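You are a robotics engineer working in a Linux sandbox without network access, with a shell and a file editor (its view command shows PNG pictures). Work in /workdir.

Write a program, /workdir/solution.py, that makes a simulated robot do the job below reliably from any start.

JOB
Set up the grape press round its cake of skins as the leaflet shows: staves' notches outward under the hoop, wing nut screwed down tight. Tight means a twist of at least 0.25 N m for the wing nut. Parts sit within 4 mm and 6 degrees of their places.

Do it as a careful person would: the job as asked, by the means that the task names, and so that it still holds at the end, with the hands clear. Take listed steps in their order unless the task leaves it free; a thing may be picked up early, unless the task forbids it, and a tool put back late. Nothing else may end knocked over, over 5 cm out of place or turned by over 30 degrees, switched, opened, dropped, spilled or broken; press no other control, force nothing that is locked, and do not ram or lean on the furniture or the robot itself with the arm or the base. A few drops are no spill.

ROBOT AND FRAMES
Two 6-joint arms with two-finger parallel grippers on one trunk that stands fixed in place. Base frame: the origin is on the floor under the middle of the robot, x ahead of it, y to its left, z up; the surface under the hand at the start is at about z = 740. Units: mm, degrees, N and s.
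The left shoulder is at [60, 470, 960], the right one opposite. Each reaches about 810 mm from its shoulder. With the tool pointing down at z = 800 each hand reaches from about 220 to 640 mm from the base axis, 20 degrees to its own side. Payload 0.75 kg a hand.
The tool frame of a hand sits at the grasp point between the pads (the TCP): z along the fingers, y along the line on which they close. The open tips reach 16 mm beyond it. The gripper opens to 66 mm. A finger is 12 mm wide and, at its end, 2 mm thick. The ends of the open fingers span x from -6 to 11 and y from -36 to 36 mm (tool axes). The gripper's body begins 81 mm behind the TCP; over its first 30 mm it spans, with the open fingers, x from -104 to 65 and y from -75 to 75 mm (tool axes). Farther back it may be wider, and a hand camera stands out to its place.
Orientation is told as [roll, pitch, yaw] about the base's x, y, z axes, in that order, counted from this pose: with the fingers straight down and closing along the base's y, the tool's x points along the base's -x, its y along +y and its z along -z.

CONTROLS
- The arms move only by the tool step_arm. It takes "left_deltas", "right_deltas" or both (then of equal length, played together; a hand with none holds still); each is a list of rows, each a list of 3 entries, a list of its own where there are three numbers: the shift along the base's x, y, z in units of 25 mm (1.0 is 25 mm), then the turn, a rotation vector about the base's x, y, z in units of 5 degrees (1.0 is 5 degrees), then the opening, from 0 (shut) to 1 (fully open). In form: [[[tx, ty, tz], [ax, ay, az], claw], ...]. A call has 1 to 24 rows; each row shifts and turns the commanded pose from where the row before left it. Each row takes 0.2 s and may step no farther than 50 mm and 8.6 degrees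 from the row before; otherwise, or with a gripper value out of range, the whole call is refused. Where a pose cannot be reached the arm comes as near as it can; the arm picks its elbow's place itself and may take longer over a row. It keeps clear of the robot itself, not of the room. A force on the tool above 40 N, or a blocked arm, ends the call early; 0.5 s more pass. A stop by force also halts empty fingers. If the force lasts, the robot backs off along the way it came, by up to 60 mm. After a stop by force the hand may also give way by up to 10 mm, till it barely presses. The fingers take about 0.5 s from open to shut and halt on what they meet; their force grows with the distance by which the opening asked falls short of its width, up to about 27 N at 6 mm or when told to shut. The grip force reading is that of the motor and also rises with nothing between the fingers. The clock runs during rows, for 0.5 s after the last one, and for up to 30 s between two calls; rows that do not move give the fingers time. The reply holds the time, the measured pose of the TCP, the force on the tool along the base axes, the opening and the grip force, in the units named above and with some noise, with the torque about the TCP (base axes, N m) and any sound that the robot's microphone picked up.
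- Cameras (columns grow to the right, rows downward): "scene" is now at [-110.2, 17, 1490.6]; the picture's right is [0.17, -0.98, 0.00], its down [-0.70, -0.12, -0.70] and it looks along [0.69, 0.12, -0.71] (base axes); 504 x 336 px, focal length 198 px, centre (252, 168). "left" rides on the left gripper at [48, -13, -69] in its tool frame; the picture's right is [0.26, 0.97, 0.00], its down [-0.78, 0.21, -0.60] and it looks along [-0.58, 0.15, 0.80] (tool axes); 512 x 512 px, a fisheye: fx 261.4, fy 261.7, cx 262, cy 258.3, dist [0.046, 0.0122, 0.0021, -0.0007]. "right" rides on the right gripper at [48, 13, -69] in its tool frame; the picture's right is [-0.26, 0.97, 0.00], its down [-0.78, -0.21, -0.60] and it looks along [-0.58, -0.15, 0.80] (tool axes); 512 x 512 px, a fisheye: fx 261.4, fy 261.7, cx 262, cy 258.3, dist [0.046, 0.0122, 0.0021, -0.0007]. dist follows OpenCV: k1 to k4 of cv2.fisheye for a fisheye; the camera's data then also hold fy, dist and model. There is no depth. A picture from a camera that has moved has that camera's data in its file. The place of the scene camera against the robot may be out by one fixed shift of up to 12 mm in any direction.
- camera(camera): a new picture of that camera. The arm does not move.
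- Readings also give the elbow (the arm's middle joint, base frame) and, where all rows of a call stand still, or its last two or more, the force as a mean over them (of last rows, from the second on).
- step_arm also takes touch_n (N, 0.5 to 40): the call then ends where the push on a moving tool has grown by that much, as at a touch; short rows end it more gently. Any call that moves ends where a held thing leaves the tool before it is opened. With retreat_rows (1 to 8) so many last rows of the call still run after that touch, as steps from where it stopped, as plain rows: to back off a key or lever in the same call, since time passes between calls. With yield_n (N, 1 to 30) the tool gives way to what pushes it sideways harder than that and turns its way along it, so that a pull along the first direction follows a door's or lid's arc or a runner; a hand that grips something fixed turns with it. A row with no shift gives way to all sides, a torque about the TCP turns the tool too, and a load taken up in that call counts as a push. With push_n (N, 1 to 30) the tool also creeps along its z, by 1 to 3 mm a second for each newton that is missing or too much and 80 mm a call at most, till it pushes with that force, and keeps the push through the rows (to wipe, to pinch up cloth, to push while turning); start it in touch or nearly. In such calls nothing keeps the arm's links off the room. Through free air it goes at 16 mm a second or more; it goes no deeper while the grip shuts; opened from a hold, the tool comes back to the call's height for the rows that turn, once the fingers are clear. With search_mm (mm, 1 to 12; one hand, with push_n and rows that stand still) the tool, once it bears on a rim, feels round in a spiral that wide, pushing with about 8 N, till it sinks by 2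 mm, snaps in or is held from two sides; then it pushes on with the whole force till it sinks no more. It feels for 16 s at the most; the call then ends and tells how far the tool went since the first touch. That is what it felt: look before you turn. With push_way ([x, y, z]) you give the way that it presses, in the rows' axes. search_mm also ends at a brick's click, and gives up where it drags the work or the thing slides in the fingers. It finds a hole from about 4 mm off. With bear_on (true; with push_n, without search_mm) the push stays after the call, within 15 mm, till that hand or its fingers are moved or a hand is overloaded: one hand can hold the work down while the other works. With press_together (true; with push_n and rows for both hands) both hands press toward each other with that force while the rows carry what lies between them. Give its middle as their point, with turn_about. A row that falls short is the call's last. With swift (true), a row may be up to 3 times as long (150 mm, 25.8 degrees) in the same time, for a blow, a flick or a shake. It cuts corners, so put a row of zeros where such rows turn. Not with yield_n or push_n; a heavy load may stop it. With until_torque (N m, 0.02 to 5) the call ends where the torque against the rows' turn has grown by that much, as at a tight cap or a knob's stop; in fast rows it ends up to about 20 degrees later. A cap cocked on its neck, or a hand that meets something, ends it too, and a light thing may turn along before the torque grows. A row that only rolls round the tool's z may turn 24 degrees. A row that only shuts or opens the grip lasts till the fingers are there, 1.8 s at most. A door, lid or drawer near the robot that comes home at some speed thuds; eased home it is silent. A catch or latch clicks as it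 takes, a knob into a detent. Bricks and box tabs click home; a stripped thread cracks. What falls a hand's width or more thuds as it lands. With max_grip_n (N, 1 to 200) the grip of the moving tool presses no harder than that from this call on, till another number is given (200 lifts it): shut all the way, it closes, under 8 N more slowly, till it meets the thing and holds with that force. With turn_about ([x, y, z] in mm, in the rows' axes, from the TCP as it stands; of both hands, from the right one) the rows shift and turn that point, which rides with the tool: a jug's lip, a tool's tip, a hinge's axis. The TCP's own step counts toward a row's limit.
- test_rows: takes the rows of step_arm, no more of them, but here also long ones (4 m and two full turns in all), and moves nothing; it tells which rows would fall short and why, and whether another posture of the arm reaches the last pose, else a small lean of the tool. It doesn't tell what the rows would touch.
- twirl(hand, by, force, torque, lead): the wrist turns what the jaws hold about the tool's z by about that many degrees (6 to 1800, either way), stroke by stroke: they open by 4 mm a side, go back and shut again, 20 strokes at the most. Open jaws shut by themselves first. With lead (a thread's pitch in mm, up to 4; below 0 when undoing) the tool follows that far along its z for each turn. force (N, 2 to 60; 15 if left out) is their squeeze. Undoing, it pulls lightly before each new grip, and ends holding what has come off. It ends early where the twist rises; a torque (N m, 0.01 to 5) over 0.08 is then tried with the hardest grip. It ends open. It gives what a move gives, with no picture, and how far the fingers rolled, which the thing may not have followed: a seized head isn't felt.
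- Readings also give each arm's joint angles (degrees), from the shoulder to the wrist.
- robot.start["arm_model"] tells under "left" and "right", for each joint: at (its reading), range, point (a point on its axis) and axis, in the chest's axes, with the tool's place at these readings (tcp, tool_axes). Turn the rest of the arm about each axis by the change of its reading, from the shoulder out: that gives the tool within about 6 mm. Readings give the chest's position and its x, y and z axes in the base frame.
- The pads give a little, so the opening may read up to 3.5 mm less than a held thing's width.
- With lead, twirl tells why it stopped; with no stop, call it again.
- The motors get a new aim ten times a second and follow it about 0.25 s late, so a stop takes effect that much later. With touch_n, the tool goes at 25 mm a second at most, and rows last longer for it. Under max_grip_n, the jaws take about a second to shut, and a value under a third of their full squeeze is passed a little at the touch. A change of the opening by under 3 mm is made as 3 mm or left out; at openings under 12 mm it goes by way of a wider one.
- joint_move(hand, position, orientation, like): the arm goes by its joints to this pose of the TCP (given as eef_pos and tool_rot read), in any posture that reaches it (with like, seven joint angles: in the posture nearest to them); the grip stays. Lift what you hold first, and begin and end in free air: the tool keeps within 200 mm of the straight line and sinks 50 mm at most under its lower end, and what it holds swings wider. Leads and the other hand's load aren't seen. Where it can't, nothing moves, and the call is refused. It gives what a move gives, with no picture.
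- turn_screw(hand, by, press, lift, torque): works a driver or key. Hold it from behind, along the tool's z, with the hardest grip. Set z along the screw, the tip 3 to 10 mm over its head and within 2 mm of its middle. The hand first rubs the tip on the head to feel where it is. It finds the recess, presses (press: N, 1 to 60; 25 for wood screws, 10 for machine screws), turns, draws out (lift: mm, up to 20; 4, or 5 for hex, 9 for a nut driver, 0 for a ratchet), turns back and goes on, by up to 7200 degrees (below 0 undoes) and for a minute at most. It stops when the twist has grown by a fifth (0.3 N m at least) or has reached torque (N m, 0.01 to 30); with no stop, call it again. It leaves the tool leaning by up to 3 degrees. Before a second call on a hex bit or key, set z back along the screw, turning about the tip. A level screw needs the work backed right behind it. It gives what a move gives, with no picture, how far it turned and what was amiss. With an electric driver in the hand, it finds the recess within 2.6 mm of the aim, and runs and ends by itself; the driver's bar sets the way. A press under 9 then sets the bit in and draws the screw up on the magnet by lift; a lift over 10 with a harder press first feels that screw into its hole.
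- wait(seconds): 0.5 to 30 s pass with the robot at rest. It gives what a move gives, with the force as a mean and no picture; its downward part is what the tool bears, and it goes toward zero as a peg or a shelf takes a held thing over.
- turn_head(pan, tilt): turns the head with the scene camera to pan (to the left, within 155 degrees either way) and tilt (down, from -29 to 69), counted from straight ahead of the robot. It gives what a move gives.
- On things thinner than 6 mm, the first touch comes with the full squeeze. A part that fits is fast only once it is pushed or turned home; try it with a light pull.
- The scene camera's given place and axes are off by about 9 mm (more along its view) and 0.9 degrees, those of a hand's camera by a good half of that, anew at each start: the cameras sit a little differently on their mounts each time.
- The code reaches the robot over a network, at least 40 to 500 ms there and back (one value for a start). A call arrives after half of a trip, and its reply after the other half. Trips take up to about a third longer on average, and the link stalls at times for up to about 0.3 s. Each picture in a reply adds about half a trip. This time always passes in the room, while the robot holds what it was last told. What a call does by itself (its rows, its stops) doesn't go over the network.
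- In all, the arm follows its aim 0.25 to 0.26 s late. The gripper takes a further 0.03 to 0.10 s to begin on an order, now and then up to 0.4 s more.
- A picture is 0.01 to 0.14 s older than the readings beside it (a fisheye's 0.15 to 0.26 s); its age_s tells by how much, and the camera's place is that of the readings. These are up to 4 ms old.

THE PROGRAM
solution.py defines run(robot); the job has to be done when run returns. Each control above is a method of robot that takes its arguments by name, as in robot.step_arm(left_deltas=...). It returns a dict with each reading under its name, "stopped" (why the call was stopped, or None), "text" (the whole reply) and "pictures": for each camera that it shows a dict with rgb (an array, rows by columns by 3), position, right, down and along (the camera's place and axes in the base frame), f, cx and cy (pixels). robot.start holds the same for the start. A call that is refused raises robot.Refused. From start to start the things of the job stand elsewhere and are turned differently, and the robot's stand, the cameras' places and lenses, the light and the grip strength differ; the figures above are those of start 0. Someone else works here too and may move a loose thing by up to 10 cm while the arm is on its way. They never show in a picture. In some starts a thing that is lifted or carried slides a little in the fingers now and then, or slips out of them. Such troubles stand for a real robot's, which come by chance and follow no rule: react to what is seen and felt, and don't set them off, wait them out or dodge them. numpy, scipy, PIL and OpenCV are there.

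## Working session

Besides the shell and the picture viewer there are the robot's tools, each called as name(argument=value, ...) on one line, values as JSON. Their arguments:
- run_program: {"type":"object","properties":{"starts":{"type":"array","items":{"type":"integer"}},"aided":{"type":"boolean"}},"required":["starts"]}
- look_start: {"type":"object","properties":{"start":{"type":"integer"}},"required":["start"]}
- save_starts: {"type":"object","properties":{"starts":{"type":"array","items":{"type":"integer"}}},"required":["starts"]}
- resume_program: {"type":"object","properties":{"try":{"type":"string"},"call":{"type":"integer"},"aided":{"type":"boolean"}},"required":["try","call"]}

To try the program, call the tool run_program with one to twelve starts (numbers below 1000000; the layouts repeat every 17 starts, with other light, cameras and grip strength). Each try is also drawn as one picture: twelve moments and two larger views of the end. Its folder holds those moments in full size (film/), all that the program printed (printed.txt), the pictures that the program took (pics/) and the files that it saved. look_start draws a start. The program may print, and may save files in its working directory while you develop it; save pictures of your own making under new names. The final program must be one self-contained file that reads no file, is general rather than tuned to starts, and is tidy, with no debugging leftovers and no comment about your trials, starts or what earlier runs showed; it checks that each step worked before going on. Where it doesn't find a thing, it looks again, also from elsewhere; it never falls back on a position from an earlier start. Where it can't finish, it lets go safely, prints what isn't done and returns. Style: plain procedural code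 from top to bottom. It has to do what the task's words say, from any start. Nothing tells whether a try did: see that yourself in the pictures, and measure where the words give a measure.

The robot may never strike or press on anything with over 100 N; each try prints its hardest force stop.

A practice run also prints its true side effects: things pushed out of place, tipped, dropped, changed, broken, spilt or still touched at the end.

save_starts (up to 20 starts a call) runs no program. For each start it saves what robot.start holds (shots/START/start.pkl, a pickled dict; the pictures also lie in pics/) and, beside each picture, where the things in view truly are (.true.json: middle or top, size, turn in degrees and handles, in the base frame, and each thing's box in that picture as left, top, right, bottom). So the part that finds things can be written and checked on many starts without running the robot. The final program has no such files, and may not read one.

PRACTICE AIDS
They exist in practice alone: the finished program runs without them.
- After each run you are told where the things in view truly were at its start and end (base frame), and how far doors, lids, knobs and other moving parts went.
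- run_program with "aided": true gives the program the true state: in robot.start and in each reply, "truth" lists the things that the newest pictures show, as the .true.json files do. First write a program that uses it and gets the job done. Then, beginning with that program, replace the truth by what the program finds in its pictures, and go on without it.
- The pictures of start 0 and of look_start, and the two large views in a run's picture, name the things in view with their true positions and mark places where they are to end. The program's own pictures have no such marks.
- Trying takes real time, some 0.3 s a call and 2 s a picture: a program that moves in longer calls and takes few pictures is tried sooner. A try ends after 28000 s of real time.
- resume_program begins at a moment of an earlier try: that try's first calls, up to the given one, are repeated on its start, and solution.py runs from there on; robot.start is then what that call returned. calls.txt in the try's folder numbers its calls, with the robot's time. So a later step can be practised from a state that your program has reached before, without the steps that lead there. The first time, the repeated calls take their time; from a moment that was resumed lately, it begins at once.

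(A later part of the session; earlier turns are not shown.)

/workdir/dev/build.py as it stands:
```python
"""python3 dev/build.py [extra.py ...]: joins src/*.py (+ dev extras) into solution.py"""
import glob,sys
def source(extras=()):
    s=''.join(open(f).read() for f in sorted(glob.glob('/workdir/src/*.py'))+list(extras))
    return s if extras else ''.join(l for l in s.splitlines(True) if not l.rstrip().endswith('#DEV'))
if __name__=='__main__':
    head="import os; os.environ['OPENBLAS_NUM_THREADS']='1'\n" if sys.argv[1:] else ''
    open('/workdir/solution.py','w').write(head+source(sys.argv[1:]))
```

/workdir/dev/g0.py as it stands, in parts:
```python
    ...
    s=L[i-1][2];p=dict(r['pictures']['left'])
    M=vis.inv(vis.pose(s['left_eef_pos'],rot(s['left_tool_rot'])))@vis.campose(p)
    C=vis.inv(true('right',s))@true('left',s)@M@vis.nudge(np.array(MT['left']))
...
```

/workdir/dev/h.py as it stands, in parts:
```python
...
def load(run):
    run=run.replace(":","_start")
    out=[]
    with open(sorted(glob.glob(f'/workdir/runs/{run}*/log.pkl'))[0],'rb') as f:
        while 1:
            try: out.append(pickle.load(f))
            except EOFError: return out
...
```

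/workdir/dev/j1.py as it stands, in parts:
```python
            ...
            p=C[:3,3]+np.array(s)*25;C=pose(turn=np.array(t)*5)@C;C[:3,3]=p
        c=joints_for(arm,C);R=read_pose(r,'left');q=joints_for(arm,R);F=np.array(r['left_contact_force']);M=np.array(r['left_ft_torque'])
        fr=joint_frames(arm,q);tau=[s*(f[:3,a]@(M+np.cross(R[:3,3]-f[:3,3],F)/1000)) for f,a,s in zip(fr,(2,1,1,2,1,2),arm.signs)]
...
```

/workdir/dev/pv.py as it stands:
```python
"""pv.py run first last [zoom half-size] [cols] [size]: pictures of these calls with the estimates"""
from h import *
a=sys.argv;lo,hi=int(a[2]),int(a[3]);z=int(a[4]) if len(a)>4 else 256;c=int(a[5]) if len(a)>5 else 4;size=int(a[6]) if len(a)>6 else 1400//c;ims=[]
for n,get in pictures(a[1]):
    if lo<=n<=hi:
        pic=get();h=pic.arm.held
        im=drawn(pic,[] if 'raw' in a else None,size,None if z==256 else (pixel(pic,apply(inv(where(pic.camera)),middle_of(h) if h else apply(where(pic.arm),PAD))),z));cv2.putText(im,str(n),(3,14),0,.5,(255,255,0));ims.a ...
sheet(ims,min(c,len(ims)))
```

```bash
cd /workdir; cat src/d_vision.py
```

```text
# ------------------------------------------------------------------ pictures

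# Red against green, green against blue and brightness, as logarithms and counted
# from the table's colour: mean and spread for each stuff, in light and in shade.
TINTS = {
    "oak": [(0.25, 0.22, -0.55, 0.08, 0.15, 0.6), (0.19, 0.12, -0.1, 0.06, 0.1, 0.4),
            (0.34, 0.36, -1.3, 0.07, 0.18, 0.5)],
    "dark": [(0.17, 0.02, -0.47, 0.07, 0.12, 0.35), (0.29, 0.3, -1.25, 0.09, 0.18, 0.55)],
    "brass": [(0.06, 0.65, 0.1, 0.08, 0.2, 0.6), (0.17, 0.92, -0.7, 0.08, 0.25, 0.6)],
    "iron": [(-0.06, -0.16, -0.5, 0.06, 0.08, 0.35), (0, -0.08, -1.2, 0.12, 0.16, 0.55)],
    "red": [(0.7, -0.2, -0.4, 0.3, 0.15, 0.7), (0.95, 0, -1.4, 0.25, 0.2, 0.7)],
    "pine": [(0.06, 0.22, 0.1, 0.05, 0.09, 0.55), (0.11, 0.36, -0.65, 0.05, 0.1, 0.45)],
    "cake": [(0.25, -0.42, -0.5, 0.15, 0.15, 0.6)],
    "steel": [(-0.15, -0.25, 0.2, 0.1, 0.12, 0.8)],
    "rack": [(0.1, 0.17, 0.2, 0.05, 0.08, 0.5)],
    "finger": [(-0.15, -0.25, -0.9, 0.12, 0.15, 0.7)],
    "table": [(0, 0, 0, 0.05, 0.1, 0.6)],
    "paper": [(-0.12, -0.17, 0.8, 0.06, 0.08, 0.3)],
    "blue": [(-0.65, -0.75, -0.3, 0.25, 0.25, 0.7)]}


def pixel(pic, points):
    """Where points of the camera's frame fall in the fisheye picture."""
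    r = np.hypot(points[..., 0], points[..., 1]) + 1e-9
    angle = np.arctan2(r, points[..., 2])
    scale = angle * np.polyval(pic.bend, np.minimum(angle, 1.6) ** 2) / r
    return pic.centre + pic.focal * scale[..., None] * points[..., :2]


def sight(pic, uv):
    """The unit rays through these pixels."""
    xy = (uv - pic.centre) / pic.focal
    angle = bent = norm(xy, axis=-1, keepdims=True) + 1e-9
    for _ in range(6):
        angle = bent / np.polyval(pic.bend, angle ** 2)
    return np.concatenate([xy * np.sin(angle) / bent, np.cos(angle)], -1)


def in_picture(pic, uv):
    return ((uv > 3) & (uv < pic.size - 4)).all(-1) & (norm(uv - pic.centre, axis=-1) < 292)


def sample(image, uv):
    flat = uv.astype("f4").reshape(len(uv), -1, 2)
    values = cv2.remap(image, flat[..., 0], flat[..., 1], cv2.INTER_LINEAR,
                       borderMode=cv2.BORDER_REPLICATE)
    return values.reshape(uv.shape[:-1] + image.shape[2:])


def table_colour(pic, tint):
    grid = np.mgrid[250:650:6, -500:500:6, TABLE:TABLE + 1].reshape(3, -1).T
    uv = pixel(pic, apply(inv(where(pic.camera)), grid))
    colours = sample(tint, uv[in_picture(pic, uv)])
    colours = colours[colours[:, 2] > np.median(colours[:, 2]) - 0.4]
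    near = np.abs(colours[:, :2] - np.median(colours[:, :2], 0)).max(1) < 0.07
    return np.median(colours[near], 0)


def take_picture(arm):
    shot = world.robot.camera(camera=arm.side)["pictures"][arm.side]
    rgb = shot["rgb"].astype("f4")
    fade_play(arm)
    pic = SimpleNamespace(
        arm=arm, camera=arm.camera, size=np.array(rgb.shape[1::-1]), maps={},
        centre=np.array([shot["cx"], shot["cy"]]), focal=np.array([shot["f"], shot["fy"]]),
        bend=np.r_[shot["dist"][::-1], 1], smooth=cv2.GaussianBlur(rgb, (0, 0), 0.6),
        hand=fingertips(arm.width + 1) + finger_roots(arm.width))
    logs = np.log(cv2.GaussianBlur(rgb, (0, 0), 0.8) + 3)
    tint = np.dstack([logs[..., 0] - logs[..., 1], logs[..., 1] - logs[..., 2], logs.mean(2)])
    if arm.white is None:
        arm.white = table_colour(pic, tint)
    pic.tint = tint - arm.white
    return pic


def likeness(pic, stuff, blur=0):
    """For each pixel, from 0 to 1, how much its colour is that of the stuff."""
    if (stuff, blur) not in pic.maps:
        if blur:
            pic.maps[stuff, blur] = cv2.GaussianBlur(likeness(pic, stuff), (0, 0), blur)
        else:
            off = np.min([np.square((pic.tint - tint[:3]) / tint[3:]) @ np.full(3, 1 / 3, "f4")
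                          for tint in np.float32(TINTS[stuff])], 0)
            pic.maps[stuff, blur] = 1 / (1 + off * off * off)
    return pic.maps[stuff, blur]


# ------------------------------------------------------------------ fitting shapes

SURE_OF_FACING = 12


def crossing(solid, origin, rays):
    """Where rays enter and leave a convex solid, and the faces that they cross."""
    slope = rays @ solid.normals.T
    t = (solid.offsets - solid.normals @ origin) / np.where(np.abs(slope) < 1e-9, 1e-9, slope)
    enter, leave = np.where(slope < 0, t, -1e9), np.where(slope >= 0, t, 1e9)
    i, j, row = enter.argmax(1), leave.argmin(1), np.arange(len(rays))
    return enter[row, i], leave[row, j], solid.normals[i], -solid.normals[j]


def cast(scene, rays):
    """What the rays meet first among (solids, pose): depth, normal, stuff, index."""
    depth, normal = np.full(len(rays), 1e9), np.zeros((len(rays), 3))
    stuff, owner = np.full(len(rays), "", "U6"), np.full(len(rays), -1)
    for index, (solids, T) in enumerate(scene):
        origin, local = -T[:3, 3] @ T[:3, :3], rays @ T[:3, :3]
        for solid in solids:
            way = solid.middle - origin
            limit = way @ way - solid.radius ** 2
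            hit = np.flatnonzero(local @ way > (np.sqrt(limit) if limit > 0 else -1e9))
            if not len(hit):
                continue
            t, end, face, _ = crossing(solid, origin, local[hit])
            met = (t < end) & (t > 0)
            hit, t, end, face = hit[met], t[met], end[met], face[met]
            for hole in solid.holes:
                enter, leave, _, wall = crossing(hole, origin, local[hit])
                through = (enter <= t + 1e-3) & (leave > t)
                t[through], face[through] = leave[through], wall[through]
            first = t < np.minimum(end, depth[hit]) - 1e-3
            hit = hit[first]
            depth[hit], normal[hit] = t[first], face[first] @ T[:3, :3].T
            stuff[hit], owner[hit] = solid.stuff, index
    return depth, normal, stuff, owner


def outline(pic, solids, T, others, spacing):
    """Points on the visible edges of a shape, with the stuff on their two sides."""
    edges = np.vstack([solid.edges for solid in solids])
    eye = -T[:3, 3] @ T[:3, :3]
    facing = ((eye - edges[:, :1]) * edges[:, 2:]).sum(2)
    sharp = (edges[:, 2] * edges[:, 3]).sum(1) < 0.9
    used = sharp | (facing.prod(1) < 0)
    edges, sharp = edges[used], sharp[used]
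    ends = pixel(pic, apply(T, edges[:, :2]))
    run = np.r_[0, np.cumsum(np.minimum(norm(ends[:, 1] - ends[:, 0], axis=1), 500))]
    marks = np.arange(spacing / 2, run[-1], spacing)
    which = np.searchsorted(run, marks) - 1
    along = edges[which, 1] - edges[which, 0]
    points = edges[which, 0] + ((marks - run[which]) / np.diff(run)[which])[:, None] * along
    uv = pixel(pic, apply(T, points))
    across = (pixel(pic, apply(T, points + 1e-3 * along)) - uv)[:, ::-1] * [-1, 1]
    across /= norm(across, axis=1)[:, None] + 1e-12
    rays = sight(pic, np.vstack([uv - 0.3 * across, uv + 0.3 * across]))
    depth, normal, stuff, owner = [a.reshape((2, len(uv)) + a.shape[1:])
                                   for a in cast([(solids, T)] + others, rays)]
    step = ((normal[0] * normal[1]).sum(1) < 0.9) | (stuff[0] != stuff[1])
    step |= np.abs(depth[0] - depth[1]) > 6
    front = np.abs(depth.min(0) - norm(points - eye, axis=1)) < np.where(sharp[which], 2.5, 12)
    front &= np.where(depth[0] < depth[1], owner[0], owner[1]) == 0
    seen = step & front & in_picture(pic, uv)
    points, uv = points[seen], uv[seen]
    shifts = np.stack([pixel(pic, apply(T, points + 0.01 * axis)) - uv for axis in np.eye(3)], -1)
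    flow = 100 * np.concatenate([shifts, np.radians(np.cross(points[:, None], shifts))], -1)
    return SimpleNamespace(points=points, uv=uv, across=across[seen], flow=flow,
                           stuff=stuff[:, seen], own=owner[:, seen] == 0)


def contrast(pic, rim, twists, blur):
    """For each small move of the shape, how well its outline encloses its colours."""
    score = np.zeros(len(twists))
    for stuff in set(rim.stuff[rim.own].tolist()):
        side = (rim.stuff[1] == stuff) * 1.0 - (rim.stuff[0] == stuff)
        border = side != 0
        if border.any():
            uv = rim.uv[border] + np.moveaxis(rim.flow[border] @ twists.T, 2, 0)
            inward = rim.across[border] * side[border, None] * (1.5 + 0.7 * blur)
            image = likeness(pic, stuff, blur)
            gain = (sample(image, uv + inward) - sample(image, uv - inward)).sum(1)
            score += gain * (0.4 if stuff in ("iron", "steel") else 1)
    return score


def edge_peaks(pic, rim, reach):
    """The picture's edges across each outline point: offsets and credibilities."""
    s = np.arange(-reach - 1, reach + 1.01, 0.5)
    line = rim.uv[:, None] + s[:, None] * rim.across[:, None]
    aside = 1.2 * rim.across[:, None, ::-1] * [1, -1]
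    colour = sum(sample(pic.smooth, line + k * aside) for k in (-1, 0, 1)) / 3
    change, level = colour[:, 4:] - colour[:, :-4], (colour[:, 4:] + colour[:, :-4]) / 2 + 12
    length = norm(level, axis=2)
    plain = (change * level).sum(2) / length
    size = np.sqrt(np.maximum(9 * np.square(change).sum(2) - 8 * plain ** 2, 0))
    before, here, after = size[:, :-2], size[:, 1:-1], size[:, 2:]
    peak = (here > before) & (here >= after)
    offset = s[3:-3] + peak * 0.25 * (before - after) / np.minimum(before - 2 * here + after, -1e-9)
    credit = peak * np.clip((here / length[:, 1:-1] - 0.03) / 0.15, 0, 1)
    for stuff in set(rim.stuff[rim.own].tolist()):
        for side, sign in ((0, -1), (1, 1)):
            mine = (rim.stuff[side] == stuff) & rim.own[side]
            if mine.any():
                spot, inward = line[mine, 3:-3], sign * rim.across[mine, None]
                inner = sample(likeness(pic, stuff), spot + 2 * inward)
                outer = sample(likeness(pic, stuff), spot - 2.5 * inward)
                outer *= (rim.stuff[1 - side, mine] != stuff)[:, None]
                credit[mine] *= (0.15 + 0.85 * inner) * (1 - 0.7 * outer)
    return offset, credit


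def rough_fit(pic, solids, T, cov, others):
    """Samples poses round T and keeps those that enclose the right colours."""
    twist, spread = np.zeros(6), cov
    for _ in range(6):
        rim = outline(pic, solids, T @ nudge(twist), others, 7)
        if len(rim.uv) < 6:
            break
        doubt = np.sqrt(np.einsum("pij,jk,pik->", rim.flow, spread, rim.flow) / len(rim.uv))
        if doubt < 2.5:
            break
        tries = world.dice.standard_normal((600, 6)) @ np.linalg.cholesky(spread).T
        score = contrast(pic, rim, tries, 5 if doubt > 16 else 3 if doubt > 7 else 1.5)
        score -= 0.15 * ((twist + tries) @ inv(cov) * (twist + tries)).sum(1)
        best = tries[np.argsort(-score)[:20]]
        twist, spread = twist + best.mean(0), 1.5 * np.cov(best.T) + 0.03 * spread
    return twist


def fit_shape(pic, solids, T, cov, others, front=-1e9):
    """Fits a shape that is expected at T, in the camera's frame, to the picture's edges."""
    cov = cov + 1e-4 * np.eye(6)
    twist = rough_fit(pic, solids, T, cov, others)
    for blurs in ((3, 2, 1.4), (1.4, 1, 0.7)):
        rim = outline(pic, solids, T @ nudge(twist), others, 3)
        if len(rim.uv) < 15:
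            return None
        offset, credit = edge_peaks(pic, rim, int(2.5 * blurs[0]) + 1)
        credit *= rim.points[:, 2:] > front
        slope, step = (rim.across[:, :, None] * rim.flow).sum(1), np.zeros(6)
        for blur in np.repeat(blurs, 3):
            odds = credit * np.exp(-0.5 * np.square((offset - (slope @ step)[:, None]) / blur))
            total = odds.sum(1) + 1e-9
            trust, error = total / (total + 0.12), (odds * offset).sum(1) / total
            votes = trust * np.where((rim.stuff == "steel").any(0), 4, 1) / max(blur, 1) ** 2
            weight, pull = slope.T @ (slope * votes[:, None]), slope.T @ (votes * error)
            step = solve(weight + inv(cov), pull - solve(cov, twist))
        twist, pull = twist + step, pull - weight @ step
    moved_uv = rim.uv + rim.flow @ step
    fill = np.zeros(rim.own.shape)
    for side, sign in ((0, -1), (1, 1)):
        for stuff in set(rim.stuff[side, rim.own[side]].tolist()):
            inner = sample(likeness(pic, stuff), moved_uv + 1.5 * sign * rim.across)
            fill[side] += inner * (rim.stuff[side] == stuff)
    enclosed = contrast(pic, rim, step[None], 0)[0]
    return SimpleNamespace(
        weight=weight, pull=pull, count=len(trust), view=T @ nudge(twist), edges=trust.mean(),
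        fill=fill[rim.own].mean(), merit=(trust - 0.4).sum() + enclosed / 2)


def occluders(pic, sort, T, leaving=()):
    """The hand and the known things that may overlap a thing at T in the picture."""
    to_camera = inv(where(pic.camera))
    scene = [(pic.hand, inv(pic.camera.frame)), (PLATFORM.solids, to_camera)]
    way = apply(to_camera @ T, sort.middle)
    for thing in world.things:
        if not any(thing is other for other in leaving):
            view = to_camera @ where(thing)
            other = apply(view, thing.kind.middle)
            span = sort.radius / norm(way) + thing.kind.radius / norm(other)
            if norm(way / norm(way) - other / norm(other)) < 1.2 * span:
                scene.append((thing.kind.solids, view))
    return scene


def parts_on(thing):
    return [part for part in world.things if part.parent is thing]


def fit_thing(pic, thing, variant=np.eye(4), doubt=0, parts=()):
    """Fits a known thing, or one shape of it and some of the parts on it."""
    T = where(thing)
    G = adjoint(inv(variant)) @ sway_in_view(thing, pic.camera)
    solids = thing.kind.solids + [placed(solid, part.frame)
                                  for part in parts for solid in part.kind.solids]
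    return fit_shape(pic, solids, inv(where(pic.camera)) @ T @ variant,
                     G @ world.cov @ G.T + doubt, occluders(pic, thing.kind, T, [thing, *parts]))


def convincing(fit, edges=0.46, fill=0.45):
    return fit is not None and fit.edges > edges and fit.fill > fill


def check_facing(pic, stave, fit):
    """Weighs the fit of a stave against its half turns, and turns it if one fits better."""
    axes = np.eye(3) if abs(where(stave)[2, 2]) < 0.5 else [UP]
    flips = [pose(STAVE.middle, 180 * axis) @ pose(-STAVE.middle) for axis in axes]
    rivals = [(fit_thing(pic, stave, flip), flip) for flip in flips]
    rival, flip = max(rivals, key=lambda entry: entry[0].merit if entry[0] else 0)
    stave.facing += fit.merit - (rival.merit if rival else 0)
    if stave.facing >= 0:
        return fit
    put(stave, where(stave) @ flip, stave.parent, [3, 3, 0.5, 0.5, 0.5, 3])
    stave.facing = -stave.facing
    return fit_thing(pic, stave)


def track(pic, thing, doubts=(), parts=()):
    """Fits a known thing to the picture and, if it is there, updates the filter.

    Doubts are covariances of moves that it may have made; one is taken if it fits much better.
    """
    bar = (0.32 if parts else 0.39, 0.15 if is_arm(thing.parent) else 0.3) if doubts else ()
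    fit, taken = fit_thing(pic, thing, parts=parts), 0
    for doubt in doubts:
        rival = fit_thing(pic, thing, doubt=doubt, parts=parts)
        if convincing(rival, *bar) and (
                fit is None or rival.merit > fit.merit + abs(fit.merit) / 12 + 2):
            fit, taken = rival, doubt
    if not convincing(fit, *bar):
        return False
    world.cov[thing.at, thing.at] += taken
    if thing.kind is STAVE and thing.parent is None and thing.facing < 3 * SURE_OF_FACING:
        fit = check_facing(pic, thing, fit)
        if not convincing(fit, *bar):
            return False
    absorb(thing, pic.camera, fit, 1.0 if parts else 0.14)
    thing.misses, thing.sightings = 0, thing.sightings + 1
    return True


def calibrate_mount(pic):
    """Finds how the camera sits on the hand from where it sees the fingertips."""
    tips = SimpleNamespace(frame=np.eye(4), parent=pic.arm, at=new_unknowns(np.zeros(6)))
    G = sway_in_view(tips, pic.camera)
    fits = [fit_shape(pic, fingertips(pic.arm.width), inv(pic.camera.frame),
                      G @ world.cov @ G.T, [], front=-20) for _ in range(3)]
    absorb(tips, pic.camera, max(fits, key=lambda fit: fit.merit))


# ------------------------------------------------------------------ finding things

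def unexplained(pic, stuff, leaving):
    """The likeness to a stuff, made neutral where the hand and known things are."""
    image = likeness(pic, stuff, 1).copy()
    to_camera = inv(where(pic.camera))
    scene = [(thing.kind.solids, to_camera @ where(thing)) for thing in world.things
             if not any(thing is other for other in leaving)]
    mask = np.zeros(image.shape, "u1")
    for solids, T in scene + [(pic.hand, inv(pic.camera.frame))]:
        for solid in solids:
            if solid.stuff == "rack" and stuff == "oak":
                continue
            points = apply(T, np.linspace(solid.edges[:, 0], solid.edges[:, 1], 6).reshape(-1, 3))
            points = points[points[:, 2] > 0]
            if len(points):
                cv2.fillConvexPoly(mask, cv2.convexHull(pixel(pic, points).astype("i4")), 1)
    image[cv2.dilate(mask, np.ones((3, 3))) > 0] = 0.25
    return image


def candidates(pic, sort, rest, area, leaving=()):
    """Places on the table where the colours suggest a thing of this kind."""
    cell = max(3.0, sort.radius / 25)
    xs, ys = np.arange(area[0], area[1], cell), np.arange(area[2], area[3], cell)
    middle = apply(rest, sort.middle) * [1, 1, 0]
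    body = apply(rest, sort.marks) - middle
    levels = np.quantile(body[:, 2], [0.15, 0.4, 0.65, 0.9])
    layer_of = np.abs(body[:, 2:] - levels).argmin(1)
    image, to_camera = unexplained(pic, sort.stuff, leaving), inv(where(pic.camera))
    layers = []
    for level in levels:
        grid = np.stack(np.meshgrid(xs, ys, [TABLE + level], indexing="ij"), -1)[:, :, 0]
        uv = pixel(pic, apply(to_camera, grid))
        layers.append(np.where(in_picture(pic, uv), sample(image, uv), 0.1).astype("f4"))
    half = int(sort.radius / cell) + 2
    yaws = np.arange(0, sort.turns, 15)
    scores = np.zeros((len(yaws), len(xs), len(ys)), "f4")
    for score, yaw in zip(scores, yaws):
        cells = np.round(apply(spin(z=yaw), body)[:, :2] / cell).astype(int) + half
        for k, layer in enumerate(layers):
            kernel = np.zeros((2 * half + 1,) * 2, "f4")
            np.add.at(kernel, tuple(cells[layer_of == k].T), 1 / len(body))
            score += cv2.filter2D(layer, -1, kernel, borderType=cv2.BORDER_CONSTANT)
    best = scores.max(0)
    peaks = np.argwhere((best == cv2.dilate(best, np.ones((9, 9)))) & (best > 0.42))
    return [(best[i, j], pose((xs[i], ys[j], TABLE), (0, 0, yaws[scores[:, i, j].argmax()]))
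             @ moved(rest, -middle)) for i, j in peaks]


def best_turn(pic, sort, T, spread, leaving=()):
    """Tries a thing near T at all yaws, and gives the best fit of all."""
    to_camera, others = inv(where(pic.camera)), occluders(pic, sort, T, leaving)
    axis = pose(apply(T, sort.middle))
    step = max(30, sort.turns / 8) if sort.turns > 45 else 15
    tries = []
    for yaw in np.arange(0, sort.turns, step):
        turned = axis @ spin(z=yaw) @ inv(axis) @ T
        cov = upright_spread(sort, turned, np.r_[spread[:5], step / 3]) + 1e-4 * np.eye(6)
        rim = outline(pic, sort.solids, to_camera @ turned, others, 5)
        if len(rim.uv) >= 10:
            twists = world.dice.standard_normal((300, 6)) @ np.linalg.cholesky(cov).T
            tries.append((contrast(pic, rim, twists, 1.5).max(), turned, cov))
    tries.sort(key=lambda entry: -entry[0])
    fits = [fit_shape(pic, sort.solids, to_camera @ turned, cov, others)
            for _, turned, cov in tries[:4]]
    return max(filter(None, fits), key=lambda fit: fit.merit, default=None)


def overlaps(sort, T, thing):
    points = apply(inv(where(thing)) @ T, sort.cloud[::5])
    return (distance_to(thing.kind, points) < 1).mean() > 0.3


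def seek(pic, sort, wanted):
    """Adds up to so many new things of this kind that the picture shows."""
    camera, area = where(pic.camera), (world.table_edge, *TABLE_AREA[1:])
    places = sorted(((score - 0.1 * (rest is not sort.rests[0]), T) for rest in sort.rests
                     for score, T in candidates(pic, sort, rest, area)
                     if norm(T[:3, 3] - camera[:3, 3]) < range_of(sort)), key=lambda p: -p[0])
    doubt = max(5, sort.radius / 12)
    fits = [best_turn(pic, sort, T, np.array([doubt, doubt, 2, 0.7, 0.7, 8]))
            for _, T in places[:2 * wanted + 3]]
    for fit in sorted((fit for fit in fits if convincing(fit, 0.56)), key=lambda fit: -fit.merit):
        T = camera @ fit.view
        on_table = apply(T, sort.middle)[0] > world.table_edge
        if wanted and on_table and not any(overlaps(sort, T, thing) for thing in world.things):
            thing = new_thing(sort, T)
            world.things.append(thing)
            put(thing, resting(sort, T), None, [1.6 * doubt, 1.6 * doubt, 0.3, 0.2, 0.2, 4])
            if track(pic, thing):
                wanted -= 1
            else:
                world.things.pop()


def range_of(sort):
    """How far off a thing of this kind can still be made out."""
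    return 380 + 2.5 * sort.radius + 300 * (sort is JUG)


def nearest_rest(sort, T):
    return max(sort.rests, key=lambda R: R[2, :3] @ T[2, :3])


def resting(sort, T):
    """The pose nearest to T in which the thing lies squarely on the table."""
    rest = nearest_rest(sort, T)
    level = spin(z=heading((T @ inv(rest))[:3, 0])) @ rest
    shift = apply(T, sort.middle) - apply(level, sort.middle)
    return moved(level, (shift[0], shift[1], TABLE))


def find_base(pic):
    """Finds the press base anywhere in the picture, even with an uncalibrated arm."""
    base = world.base
    press = [base] + parts_on(base)
    places = sorted(candidates(pic, BASE, np.eye(4), TABLE_AREA, press), key=lambda p: -p[0])
    fits = [best_turn(pic, BASE, T, np.array([10, 10, 15, 3, 3, 8]), press) for _, T in places[:2]]
    fit = max(filter(convincing, fits), key=lambda fit: fit.merit, default=None)
    if fit is None:
        return False
    T = where(pic.camera) @ fit.view
    yaw = heading((inv(where(base)) @ T)[:3, 0])
    fit.view = fit.view @ spin(z=wrap(yaw, 45) - yaw)
    loosen(base, [50, 50, 0, 0, 0, 10])
    fit.weight, fit.pull = np.diag([0.1, 0.1, 0.1, 1, 1, 1]), np.zeros(6)
    absorb(base, pic.camera, fit)
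    return track(pic, base, parts=parts_on(base))


def note_table_edge(pic):
    """Adds to the evidence for where, ahead of the robot, the table's colour begins."""
    grid = np.moveaxis(np.mgrid[130:430:3, -450:450:10, TABLE:TABLE + 1][..., 0], 0, -1)
    uv = pixel(pic, apply(inv(where(pic.camera)), grid))
    seen = in_picture(pic, uv)
    world.edge_votes += np.array([seen * (sample(likeness(pic, "table"), uv) > 0.5), seen]).sum(2)
    share = world.edge_votes[0] / (world.edge_votes[1] + 20)
    world.table_edge = grid[np.argmax(share > 0.45 * share.max()), 0, 0]


def in_sight(pic, thing, farthest):
    """The share of a thing that the picture should show."""
    T = where(thing)
    points = apply(inv(where(pic.camera)) @ T, thing.kind.cloud[::len(thing.kind.cloud) // 40])
    distance = norm(points, axis=1)
    framed = in_picture(pic, pixel(pic, points)) & (distance < farthest)
    if not framed.any():
        return 0.0
    others = occluders(pic, thing.kind, T, [thing] + parts_on(thing))
    depth = cast(others, points / distance[:, None])[0]
    return (framed & (depth > distance - 3)).mean()


def things_of(sort):
    return [thing for thing in world.things if thing.kind is sort]


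def forget(thing):
    world.things = [other for other in world.things if other is not thing]


def take_stock(pic):
    """Follows the known things in a picture, drops those that are gone, and seeks the missing."""
    eye = where(pic.camera)[:3, 3]
    for thing in sorted(world.things, key=lambda thing: norm(middle_of(thing) - eye)):
        if thing.kind is BASE or thing.parent is not None:
            continue
        share = in_sight(pic, thing, range_of(thing.kind))
        if share > 0.4 and not track(pic, thing) and share > 0.7:
            thing.misses += 1
        twins = [other for other in things_of(thing.kind) if other is not thing
                 and overlaps(thing.kind, where(thing), other)]
        if twins or thing.misses >= min(thing.sightings, 2):
            forget(thing)
    note_table_edge(pic)
    for sort, count in STOCK:
        missing = count - sum(thing.sightings > 1 for thing in things_of(sort))
        if missing > 0:
            seek(pic, sort, missing)
```

```bash
cd /workdir/dev; cat tp.py; cat rec.py | head -120; grep -n "" ../runs/033_start34/calls.txt | sed -n '912,920p' | cut -c1-300
```

```text
"""tp.py run lo hi: true press state whenever it changes"""
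from h import *
L=load(sys.argv[1]);n=None;last=None
for name,k,r in L:
    if name=='world': n=k['n'];load_world(r) if r else 0;continue
    if n is None or not r.get('truth') or not int(sys.argv[2])<=n+1<=int(sys.argv[3]) or not hasattr(world,'base'): continue
    world.robot=SimpleNamespace(truth=r['truth']);s=true_press();t=' '.join(x for x in s.split(']')[-1].split() if '(' in x)
    if t!=last: print(n+1,name,s.split(' est')[0],t)
    last=t


import pickle,time,io,sys
np.set_printoptions(precision=1,suppress=True,linewidth=170)
KINDS={k.name:k for k in (BASE,STAVE,HOOP,BOARD,BLOCK,PLATE,NUT,RACK,LEAFLET,JUG)}
NAMES={'press base':BASE,'oak stave':STAVE,'iron hoop':HOOP,'half board':BOARD,'dark block':BLOCK,'pressure plate':PLATE,'wing nut':NUT,'stave holder':RACK}
def dump_world():
    f=io.BytesIO();p=pickle.Pickler(f);ids={id(k):n for n,k in KINDS.items()};p.persistent_id=lambda o:ids.get(id(o))
    p.dump({k:v for k,v in vars(world).items() if k not in('robot','reply')});return f.getvalue()
def load_world(b):
    _load(b)
    for t in world.things: vars(t).setdefault("failures",0)
def _load(b):
    u=pickle.Unpickler(io.BytesIO(b));u.persistent_load=KINDS.get;vars(world).update(u.load())
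class Recorder:
    def __init__(s,robot): s.r=robot;s.start=s.last=robot.start;s.Refused=robot.Refused;s.f=open('log.pkl','wb');s.n=s.t=0;s.truth=robot.start.get('truth');s.put('start',{},robot.start)
    def put(s,*e): pickle.dump(e,s.f);s.f.flush()
    def __getattr__(s,name):
        def call(**k):
            if s.n and hasattr(world,'arms'): s.put('world',{'n':s.n},dump_world() if s.prev=='camera' or name=='camera' else None)
            r=getattr(s.r,name)(**k);s.n+=1;s.prev=name;s.last=r if 'time' in r else s.last;s.t=s.last.get('time',0);s.truth=r.get('truth',s.truth)
            q=dict(r)
            if name!='camera': q['pictures']={}
            s.put(name,k,q);return r
        return call
def save(tag): open(f'ck_{tag}.pkl','wb').write(pickle.dumps((world.robot.n,dump_world())));say('checkpoint',tag)
def resume(robot,path):
    n,b=pickle.load(open('/workdir/runs/'+path,'rb'));load_world(b);world.robot=Recorder(robot);world.robot.n=n;world.robot.prev=None
    for a in world.arms:
        if not hasattr(a,'friction'): a.friction=FRICTION;a.lag_cov=np.array([np.diag([.1,(f/4)**2]) for f in FRICTION])
def say(*a): print(f"[{world.robot.n} {world.robot.t:.0f}s]",*a,flush=True)
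def force(arm): return np.array(world.robot.last[arm.side+'_contact_force'])
def truth_of(thing):
    c=[t for t in world.robot.truth or [] if NAMES.get(t['name']) is thing.kind];b=[t for t in world.robot.truth or [] if t['name']=='press base']
    if not c or not b: return None
    t=min(c,key=lambda t:norm(middle_of(thing)-t['centre']));return 'true-base',np.array(t['centre'])-b[0]['centre'][:2]-0 if 0 else np.array(t['centre'])-[*b[0]['centre'][:2],TABLE],t['yaw'],t['tilt'],'est',middle_of(thing)-where(world.base)[:3,3]
def compare(truth,things=None):
    out=[];free=list(things or world.things)
    for t in truth:
        k=NAMES.get(t['name']);c=[a for a in free if a.kind is k]
        a=min(c,key=lambda a:norm(middle_of(a)-t['centre']),default=None)
        if a is None or norm(middle_of(a)-t['centre'])>40: out.append(f"MISS {t['name']} {t['centre']}");continue
        free.remove(a);d=middle_of(a)-t['centre'];y=wrap(heading(where(a)[:3,0])-t['yaw'],k.turns) if k is not PLATE else 0
        out.append(f"{k.name[:2]}({d[0]:.0f},{d[1]:.0f},{y:.0f})"+("L" if where(a)[2,2]<.9 else "")+("?" if a.sightings<2 else "")+(f"f{a.facing:.0f}" if k is STAVE else ''))
    return ' '.join(out+[f"{'EXTRA ' if a.kind in NAMES.values() and a.kind is not RACK else ''}{a.kind.name[:4]}{where(a)[:2,3].round()}#{a.sightings}" for a in free])
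def true_press():
    T=world.robot.truth or [];b=[t for t in T if t['name']=='press base']
    if not b: return ''
    c=np.array(b[0]['centre'][:2]);R=spin(z=-wrap(b[0]['yaw'],90))[:2,:2];o=[f"base {c} {b[0]['yaw']} est{where(world.base)[:2,3]-c}"]
    for t in T:
        d=R@(t['centre'][:2]-c)
        if norm(d)<75 and t is not b[0]: o.append(f"{norm(d):.0f}/{t['tilt']}" if 'stave' in t['name'] else f"{t['name'].split()[-1]}({d[0]:.0f},{d[1]:.0f},{t['centre'][2]-740:.0f},{wrap(t['yaw']-b[0]['yaw'],90):.0f},{t['tilt']})")
    return ' '.join(o)
def true_leans():
    T=world.robot.truth or [];b=[t for t in T if t['name']=='press base']
    if not b: return ''
    c=np.array(b[0]['centre'][:2]);R=spin(z=-wrap(b[0]['yaw'],90))[:2,:2]
    S=sorted([(wrap(heading(R@(t['centre'][:2]-c))-10),norm(t['centre'][:2]-c),t['tilt']) for t in T if 'stave' in t['name'] and 'oak' in t['name']])
    return ' '.join(f"{61-r:.1f}/{t}" for a,r,t in S)
912:912 1849.0 s step_arm
913:913 1850.2 s step_arm
914:914 1855.8 s step_arm
915:915 1861.5 s step_arm
916:916 1870.3 s step_arm
917:917 1872.4 s step_arm
918:918 1875.0 s step_arm
919:919 1876.8 s step_arm
920:920 1882.5 s step_arm
```

```bash
cd /workdir/dev; python3 tp.py 033:34 880 930 | sed 's/hoop.*plate/.. plate/' | cut -c1-200; python3 - <<'E'
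from h import *
L=load('033:34');n=None
for name,k,r in L:
    if name=='world': n=k['n'];continue
    if n and 913<=n+1<=918: print(n+1,{a:b for a,b in k.items() if 'deltas' not in a},r['stopped'],r['left_ft_torque'],r['left_tool_rot'],r['left_joint angles'], r['text'][:200].replace('\n',' '))
E
python3 pv.py 033:34 898 925 1 4 400
```

```text
880 step_arm base [419.   3.] -100.0 .. plate(1,0,170,-29,0) nut(0,0,200,44,0)
883 step_arm base [419.   3.] -100.0 .. plate(1,0,170,-29,0) nut(0,0,200,3,0)
884 step_arm base [419.   3.] -100.0 .. plate(1,0,170,-29,0) nut(0,0,199,42,0)
895 step_arm base [419.   3.] -100.0 .. plate(1,0,170,-29,0) nut(0,0,199,11,0)
896 step_arm base [419.   3.] -100.0 .. plate(1,0,170,-29,0) nut(0,0,198,-43,0)
904 step_arm base [419.   3.] -100.0 .. plate(1,0,170,-29,0) nut(0,0,198,3,0)
905 step_arm base [419.   3.] -100.0 .. plate(1,0,170,-29,0) nut(0,0,197,41,0)
914 step_arm base [419.   3.] -100.0 .. plate(1,0,170,-29,0) nut(0,0,197,18,0)
915 step_arm base [419.   3.] -100.0 .. plate(1,0,170,-29,0) nut(0,0,197,-35,0)
916 step_arm base [419.   3.] -100.0 .. plate(1,0,170,-29,0) nut(0,0,197,43,0)
919 step_arm base [419.   3.] -100.0 .. plate(1,0,170,-29,0) nut(0,0,197,43,0)
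913 {} None [-0.16, -0.02, -0.01] [-12.0, -9.1, 23.8] [54.8, 41.2, 0.0, 49.3, -6.4, 75.9, 78.4] time: 1850.2 left_eef_pos: [417.9, 1.1, 950.6] left_tool_rot: [-12.0, -9.1, 23.8] left_contact_force: [4.4, -5.5, -1.5] left_ft_torque: [-0.16, -0.02, -0.01] left_grip_width: 44.2 left_gripper_force: 
914 {'until_torque': 0.2} None [0.13, 0.08, 0.09] [4.3, -14.5, -48.4] [54.3, 40.5, 0.0, 49.1, -5.9, 76.6, 7.1] time: 1855.8 left_eef_pos: [419.0, 4.0, 959.1] left_tool_rot: [4.3, -14.5, -48.4] left_contact_force: [3.7, -6.7, 2.3] left_ft_torque: [0.13, 0.08, 0.09] left_grip_width: 44.2 left_gripper_force: 0.4 
915 {'until_torque': 0.2} None [-0.15, -0.05, 0.06] [15.0, -0.5, -119.7] [55.0, 40.5, 0.0, 47.7, -6.1, 78.0, -64.1] time: 1861.5 left_eef_pos: [413.5, 0.4, 965.8] left_tool_rot: [15.0, -0.5, -119.7] left_contact_force: [-4.3, 2.6, -2.3] left_ft_torque: [-0.15, -0.05, 0.06] left_grip_width: 44.2 left_gripper_force: 
916 {'until_torque': 0.2} None [-0.15, 0.04, 0.06] [5.2, 14.2, 168.0] [56.9, 40.3, 0.0, 48.5, -6.5, 77.5, -135.1] time: 1870.3 left_eef_pos: [398.4, -9.8, 964.4] left_tool_rot: [5.2, 14.2, 168.0] left_contact_force: [-6.8, 2.6, -0.9] left_ft_torque: [-0.15, 0.04, 0.06] left_grip_width: 43.7 left_gripper_force: 0.
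917 {'until_torque': 0.2} None [0.02, 0.02, 0.02] [-0.4, 15.4, 151.5] [54.5, 40.2, 0.0, 48.6, -7.3, 77.4, -153.3] time: 1872.4 left_eef_pos: [420.5, 7.2, 963.8] left_tool_rot: [-0.4, 15.4, 151.5] left_contact_force: [-1.3, 2.0, -0.4] left_ft_torque: [0.02, 0.02, 0.02] left_grip_width: 44.2 left_gripper_force: 0.0
918 {} None [-0.09, -0.12, -0.08] [12.4, 8.9, -152.2] [54.0, 40.5, 0.0, 47.6, -7.0, 78.4, -98.5] time: 1875.0 left_eef_pos: [423.9, 9.2, 966.6] left_tool_rot: [12.4, 8.9, -152.2] left_contact_force: [-3.9, 7.3, -1.8] left_ft_torque: [-0.09, -0.12, -0.08] left_grip_width: 44.2 left_gripper_force: 
```

View /workdir/tmp/a.png

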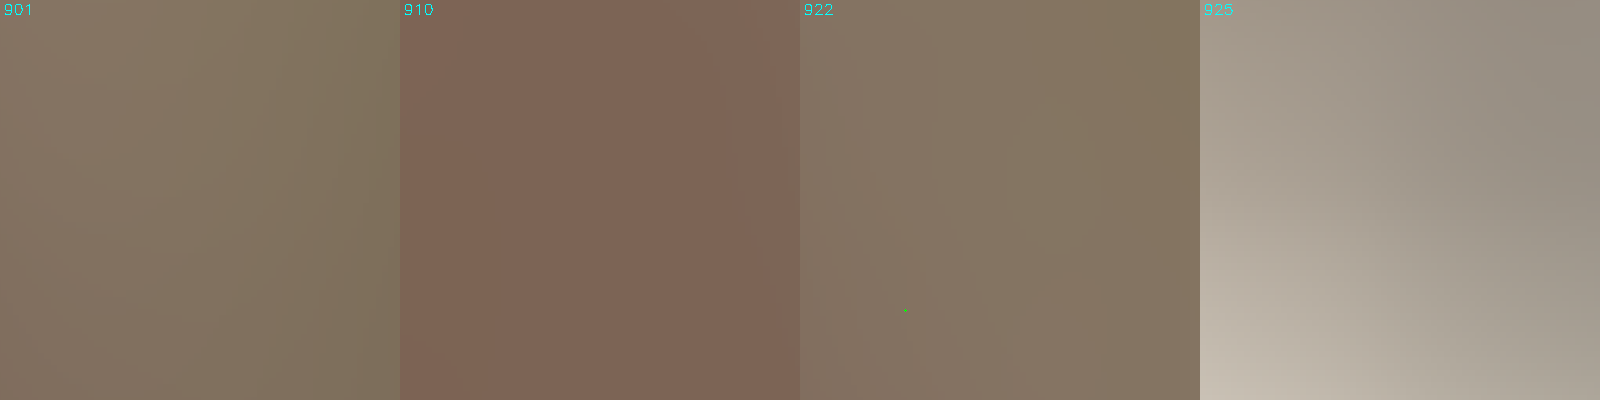

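```bash
cd /workdir/dev; cat pv.py h.py; python3 pv.py 033:34 898 925 200 4 400
```

```text
"""pv.py run first last [zoom half-size] [cols] [size]: pictures of these calls with the estimates"""
from h import *
a=sys.argv;lo,hi=int(a[2]),int(a[3]);z=int(a[4]) if len(a)>4 else 256;c=int(a[5]) if len(a)>5 else 4;size=int(a[6]) if len(a)>6 else 1400//c;ims=[]
for n,get in pictures(a[1]):
    if lo<=n<=hi:
        pic=get();h=pic.arm.held
        im=drawn(pic,[] if 'raw' in a else None,size,None if z==256 else (pixel(pic,apply(inv(where(pic.camera)),middle_of(h) if h else apply(where(pic.arm),PAD))),z));cv2.putText(im,str(n),(3,14),0,.5,(255,255,0));ims.append(im)
sheet(ims,min(c,len(ims)))
"""offline harness: from h import *; sol = the solution's namespace"""
import os; os.environ['OPENBLAS_NUM_THREADS']='1'
import sys,pickle,time,glob; sys.path.insert(0,'/workdir/dev')
import build
open(f'/workdir/tmp/sol{os.getpid()}','w').write(build.source(['/workdir/dev/rec.py']));os.replace(f'/workdir/tmp/sol{os.getpid()}','/workdir/tmp/sol.py');sys.path.insert(0,'/workdir/tmp')
from sol import *
import sol
cv2.setNumThreads(1)
def load(run):
    run=run.replace(":","_start")
    out=[]
    with open(sorted(glob.glob(f'/workdir/runs/{run}*/log.pkl'))[0],'rb') as f:
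        while 1:
            try: out.append(pickle.load(f))
            except EOFError: return out
def drawn(pic,things=None,size=512,box=None):
    im=(255*(pic.smooth[:,:,::-1]/255.)**0.65).astype('u1')
    c,h=(np.array([256,256.]),256) if box is None else box
    s=size/(2*h);M=np.array([[s,0,size/2-s*c[0]],[0,s,size/2-s*c[1]]]);im=cv2.warpAffine(im,M,(size,size),flags=cv2.INTER_CUBIC if s>1 else cv2.INTER_AREA)
    for t in world.things if things is None else things:
        T=where(t);r=outline(pic,t.kind.solids,inv(where(pic.camera))@T,occluders(pic,t.kind,T,[t]),4 if s<2 else 2.5)
        for u in r.uv@M[:,:2].T+M[:,2]: cv2.circle(im,(int(round(u[0])),int(round(u[1]))),0 if s<3 else 1,(0,255,0),-1)
    return im[::-1,::-1].copy()
def sheet(ims,c,name='/workdir/tmp/a.png'):
    ims=list(ims)
    while len(ims)%c: ims.append(ims[0]*0)
    cv2.imwrite(name,np.vstack([np.hstack(ims[i:i+c]) for i in range(0,len(ims),c)]))
def pictures(run,after=True):
    """yields (call number, pic) with the world as it was just after (or before) that picture was used"""
    L=load(run)
    for i,(name,k,r) in enumerate(L):
        if name=='camera' and L[i-1][0]=='world':
            n=L[i-1][1]['n']+1;b=L[i+1][2] if after and i+1<len(L) and L[i+1][2] else L[i-1][2]
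            def get(b=b,r=r,k=k,pre=L[i-1][2]):
                load_world(pre);reads=[(a.read,a.width) for a in world.arms];load_world(b)
                for a,(rd,w) in zip(world.arms,reads): a.read,a.width=rd,w
                arm=world.arms[k['camera']=='right'];world.robot=SimpleNamespace(camera=lambda camera:r,truth=r.get('truth'),n=n,last=r)
                keep=sol.fade_play
                if b is not pre: sol.fade_play=lambda arm:None
                pic=take_picture(arm);sol.fade_play=keep;return pic
            yield n,get
```

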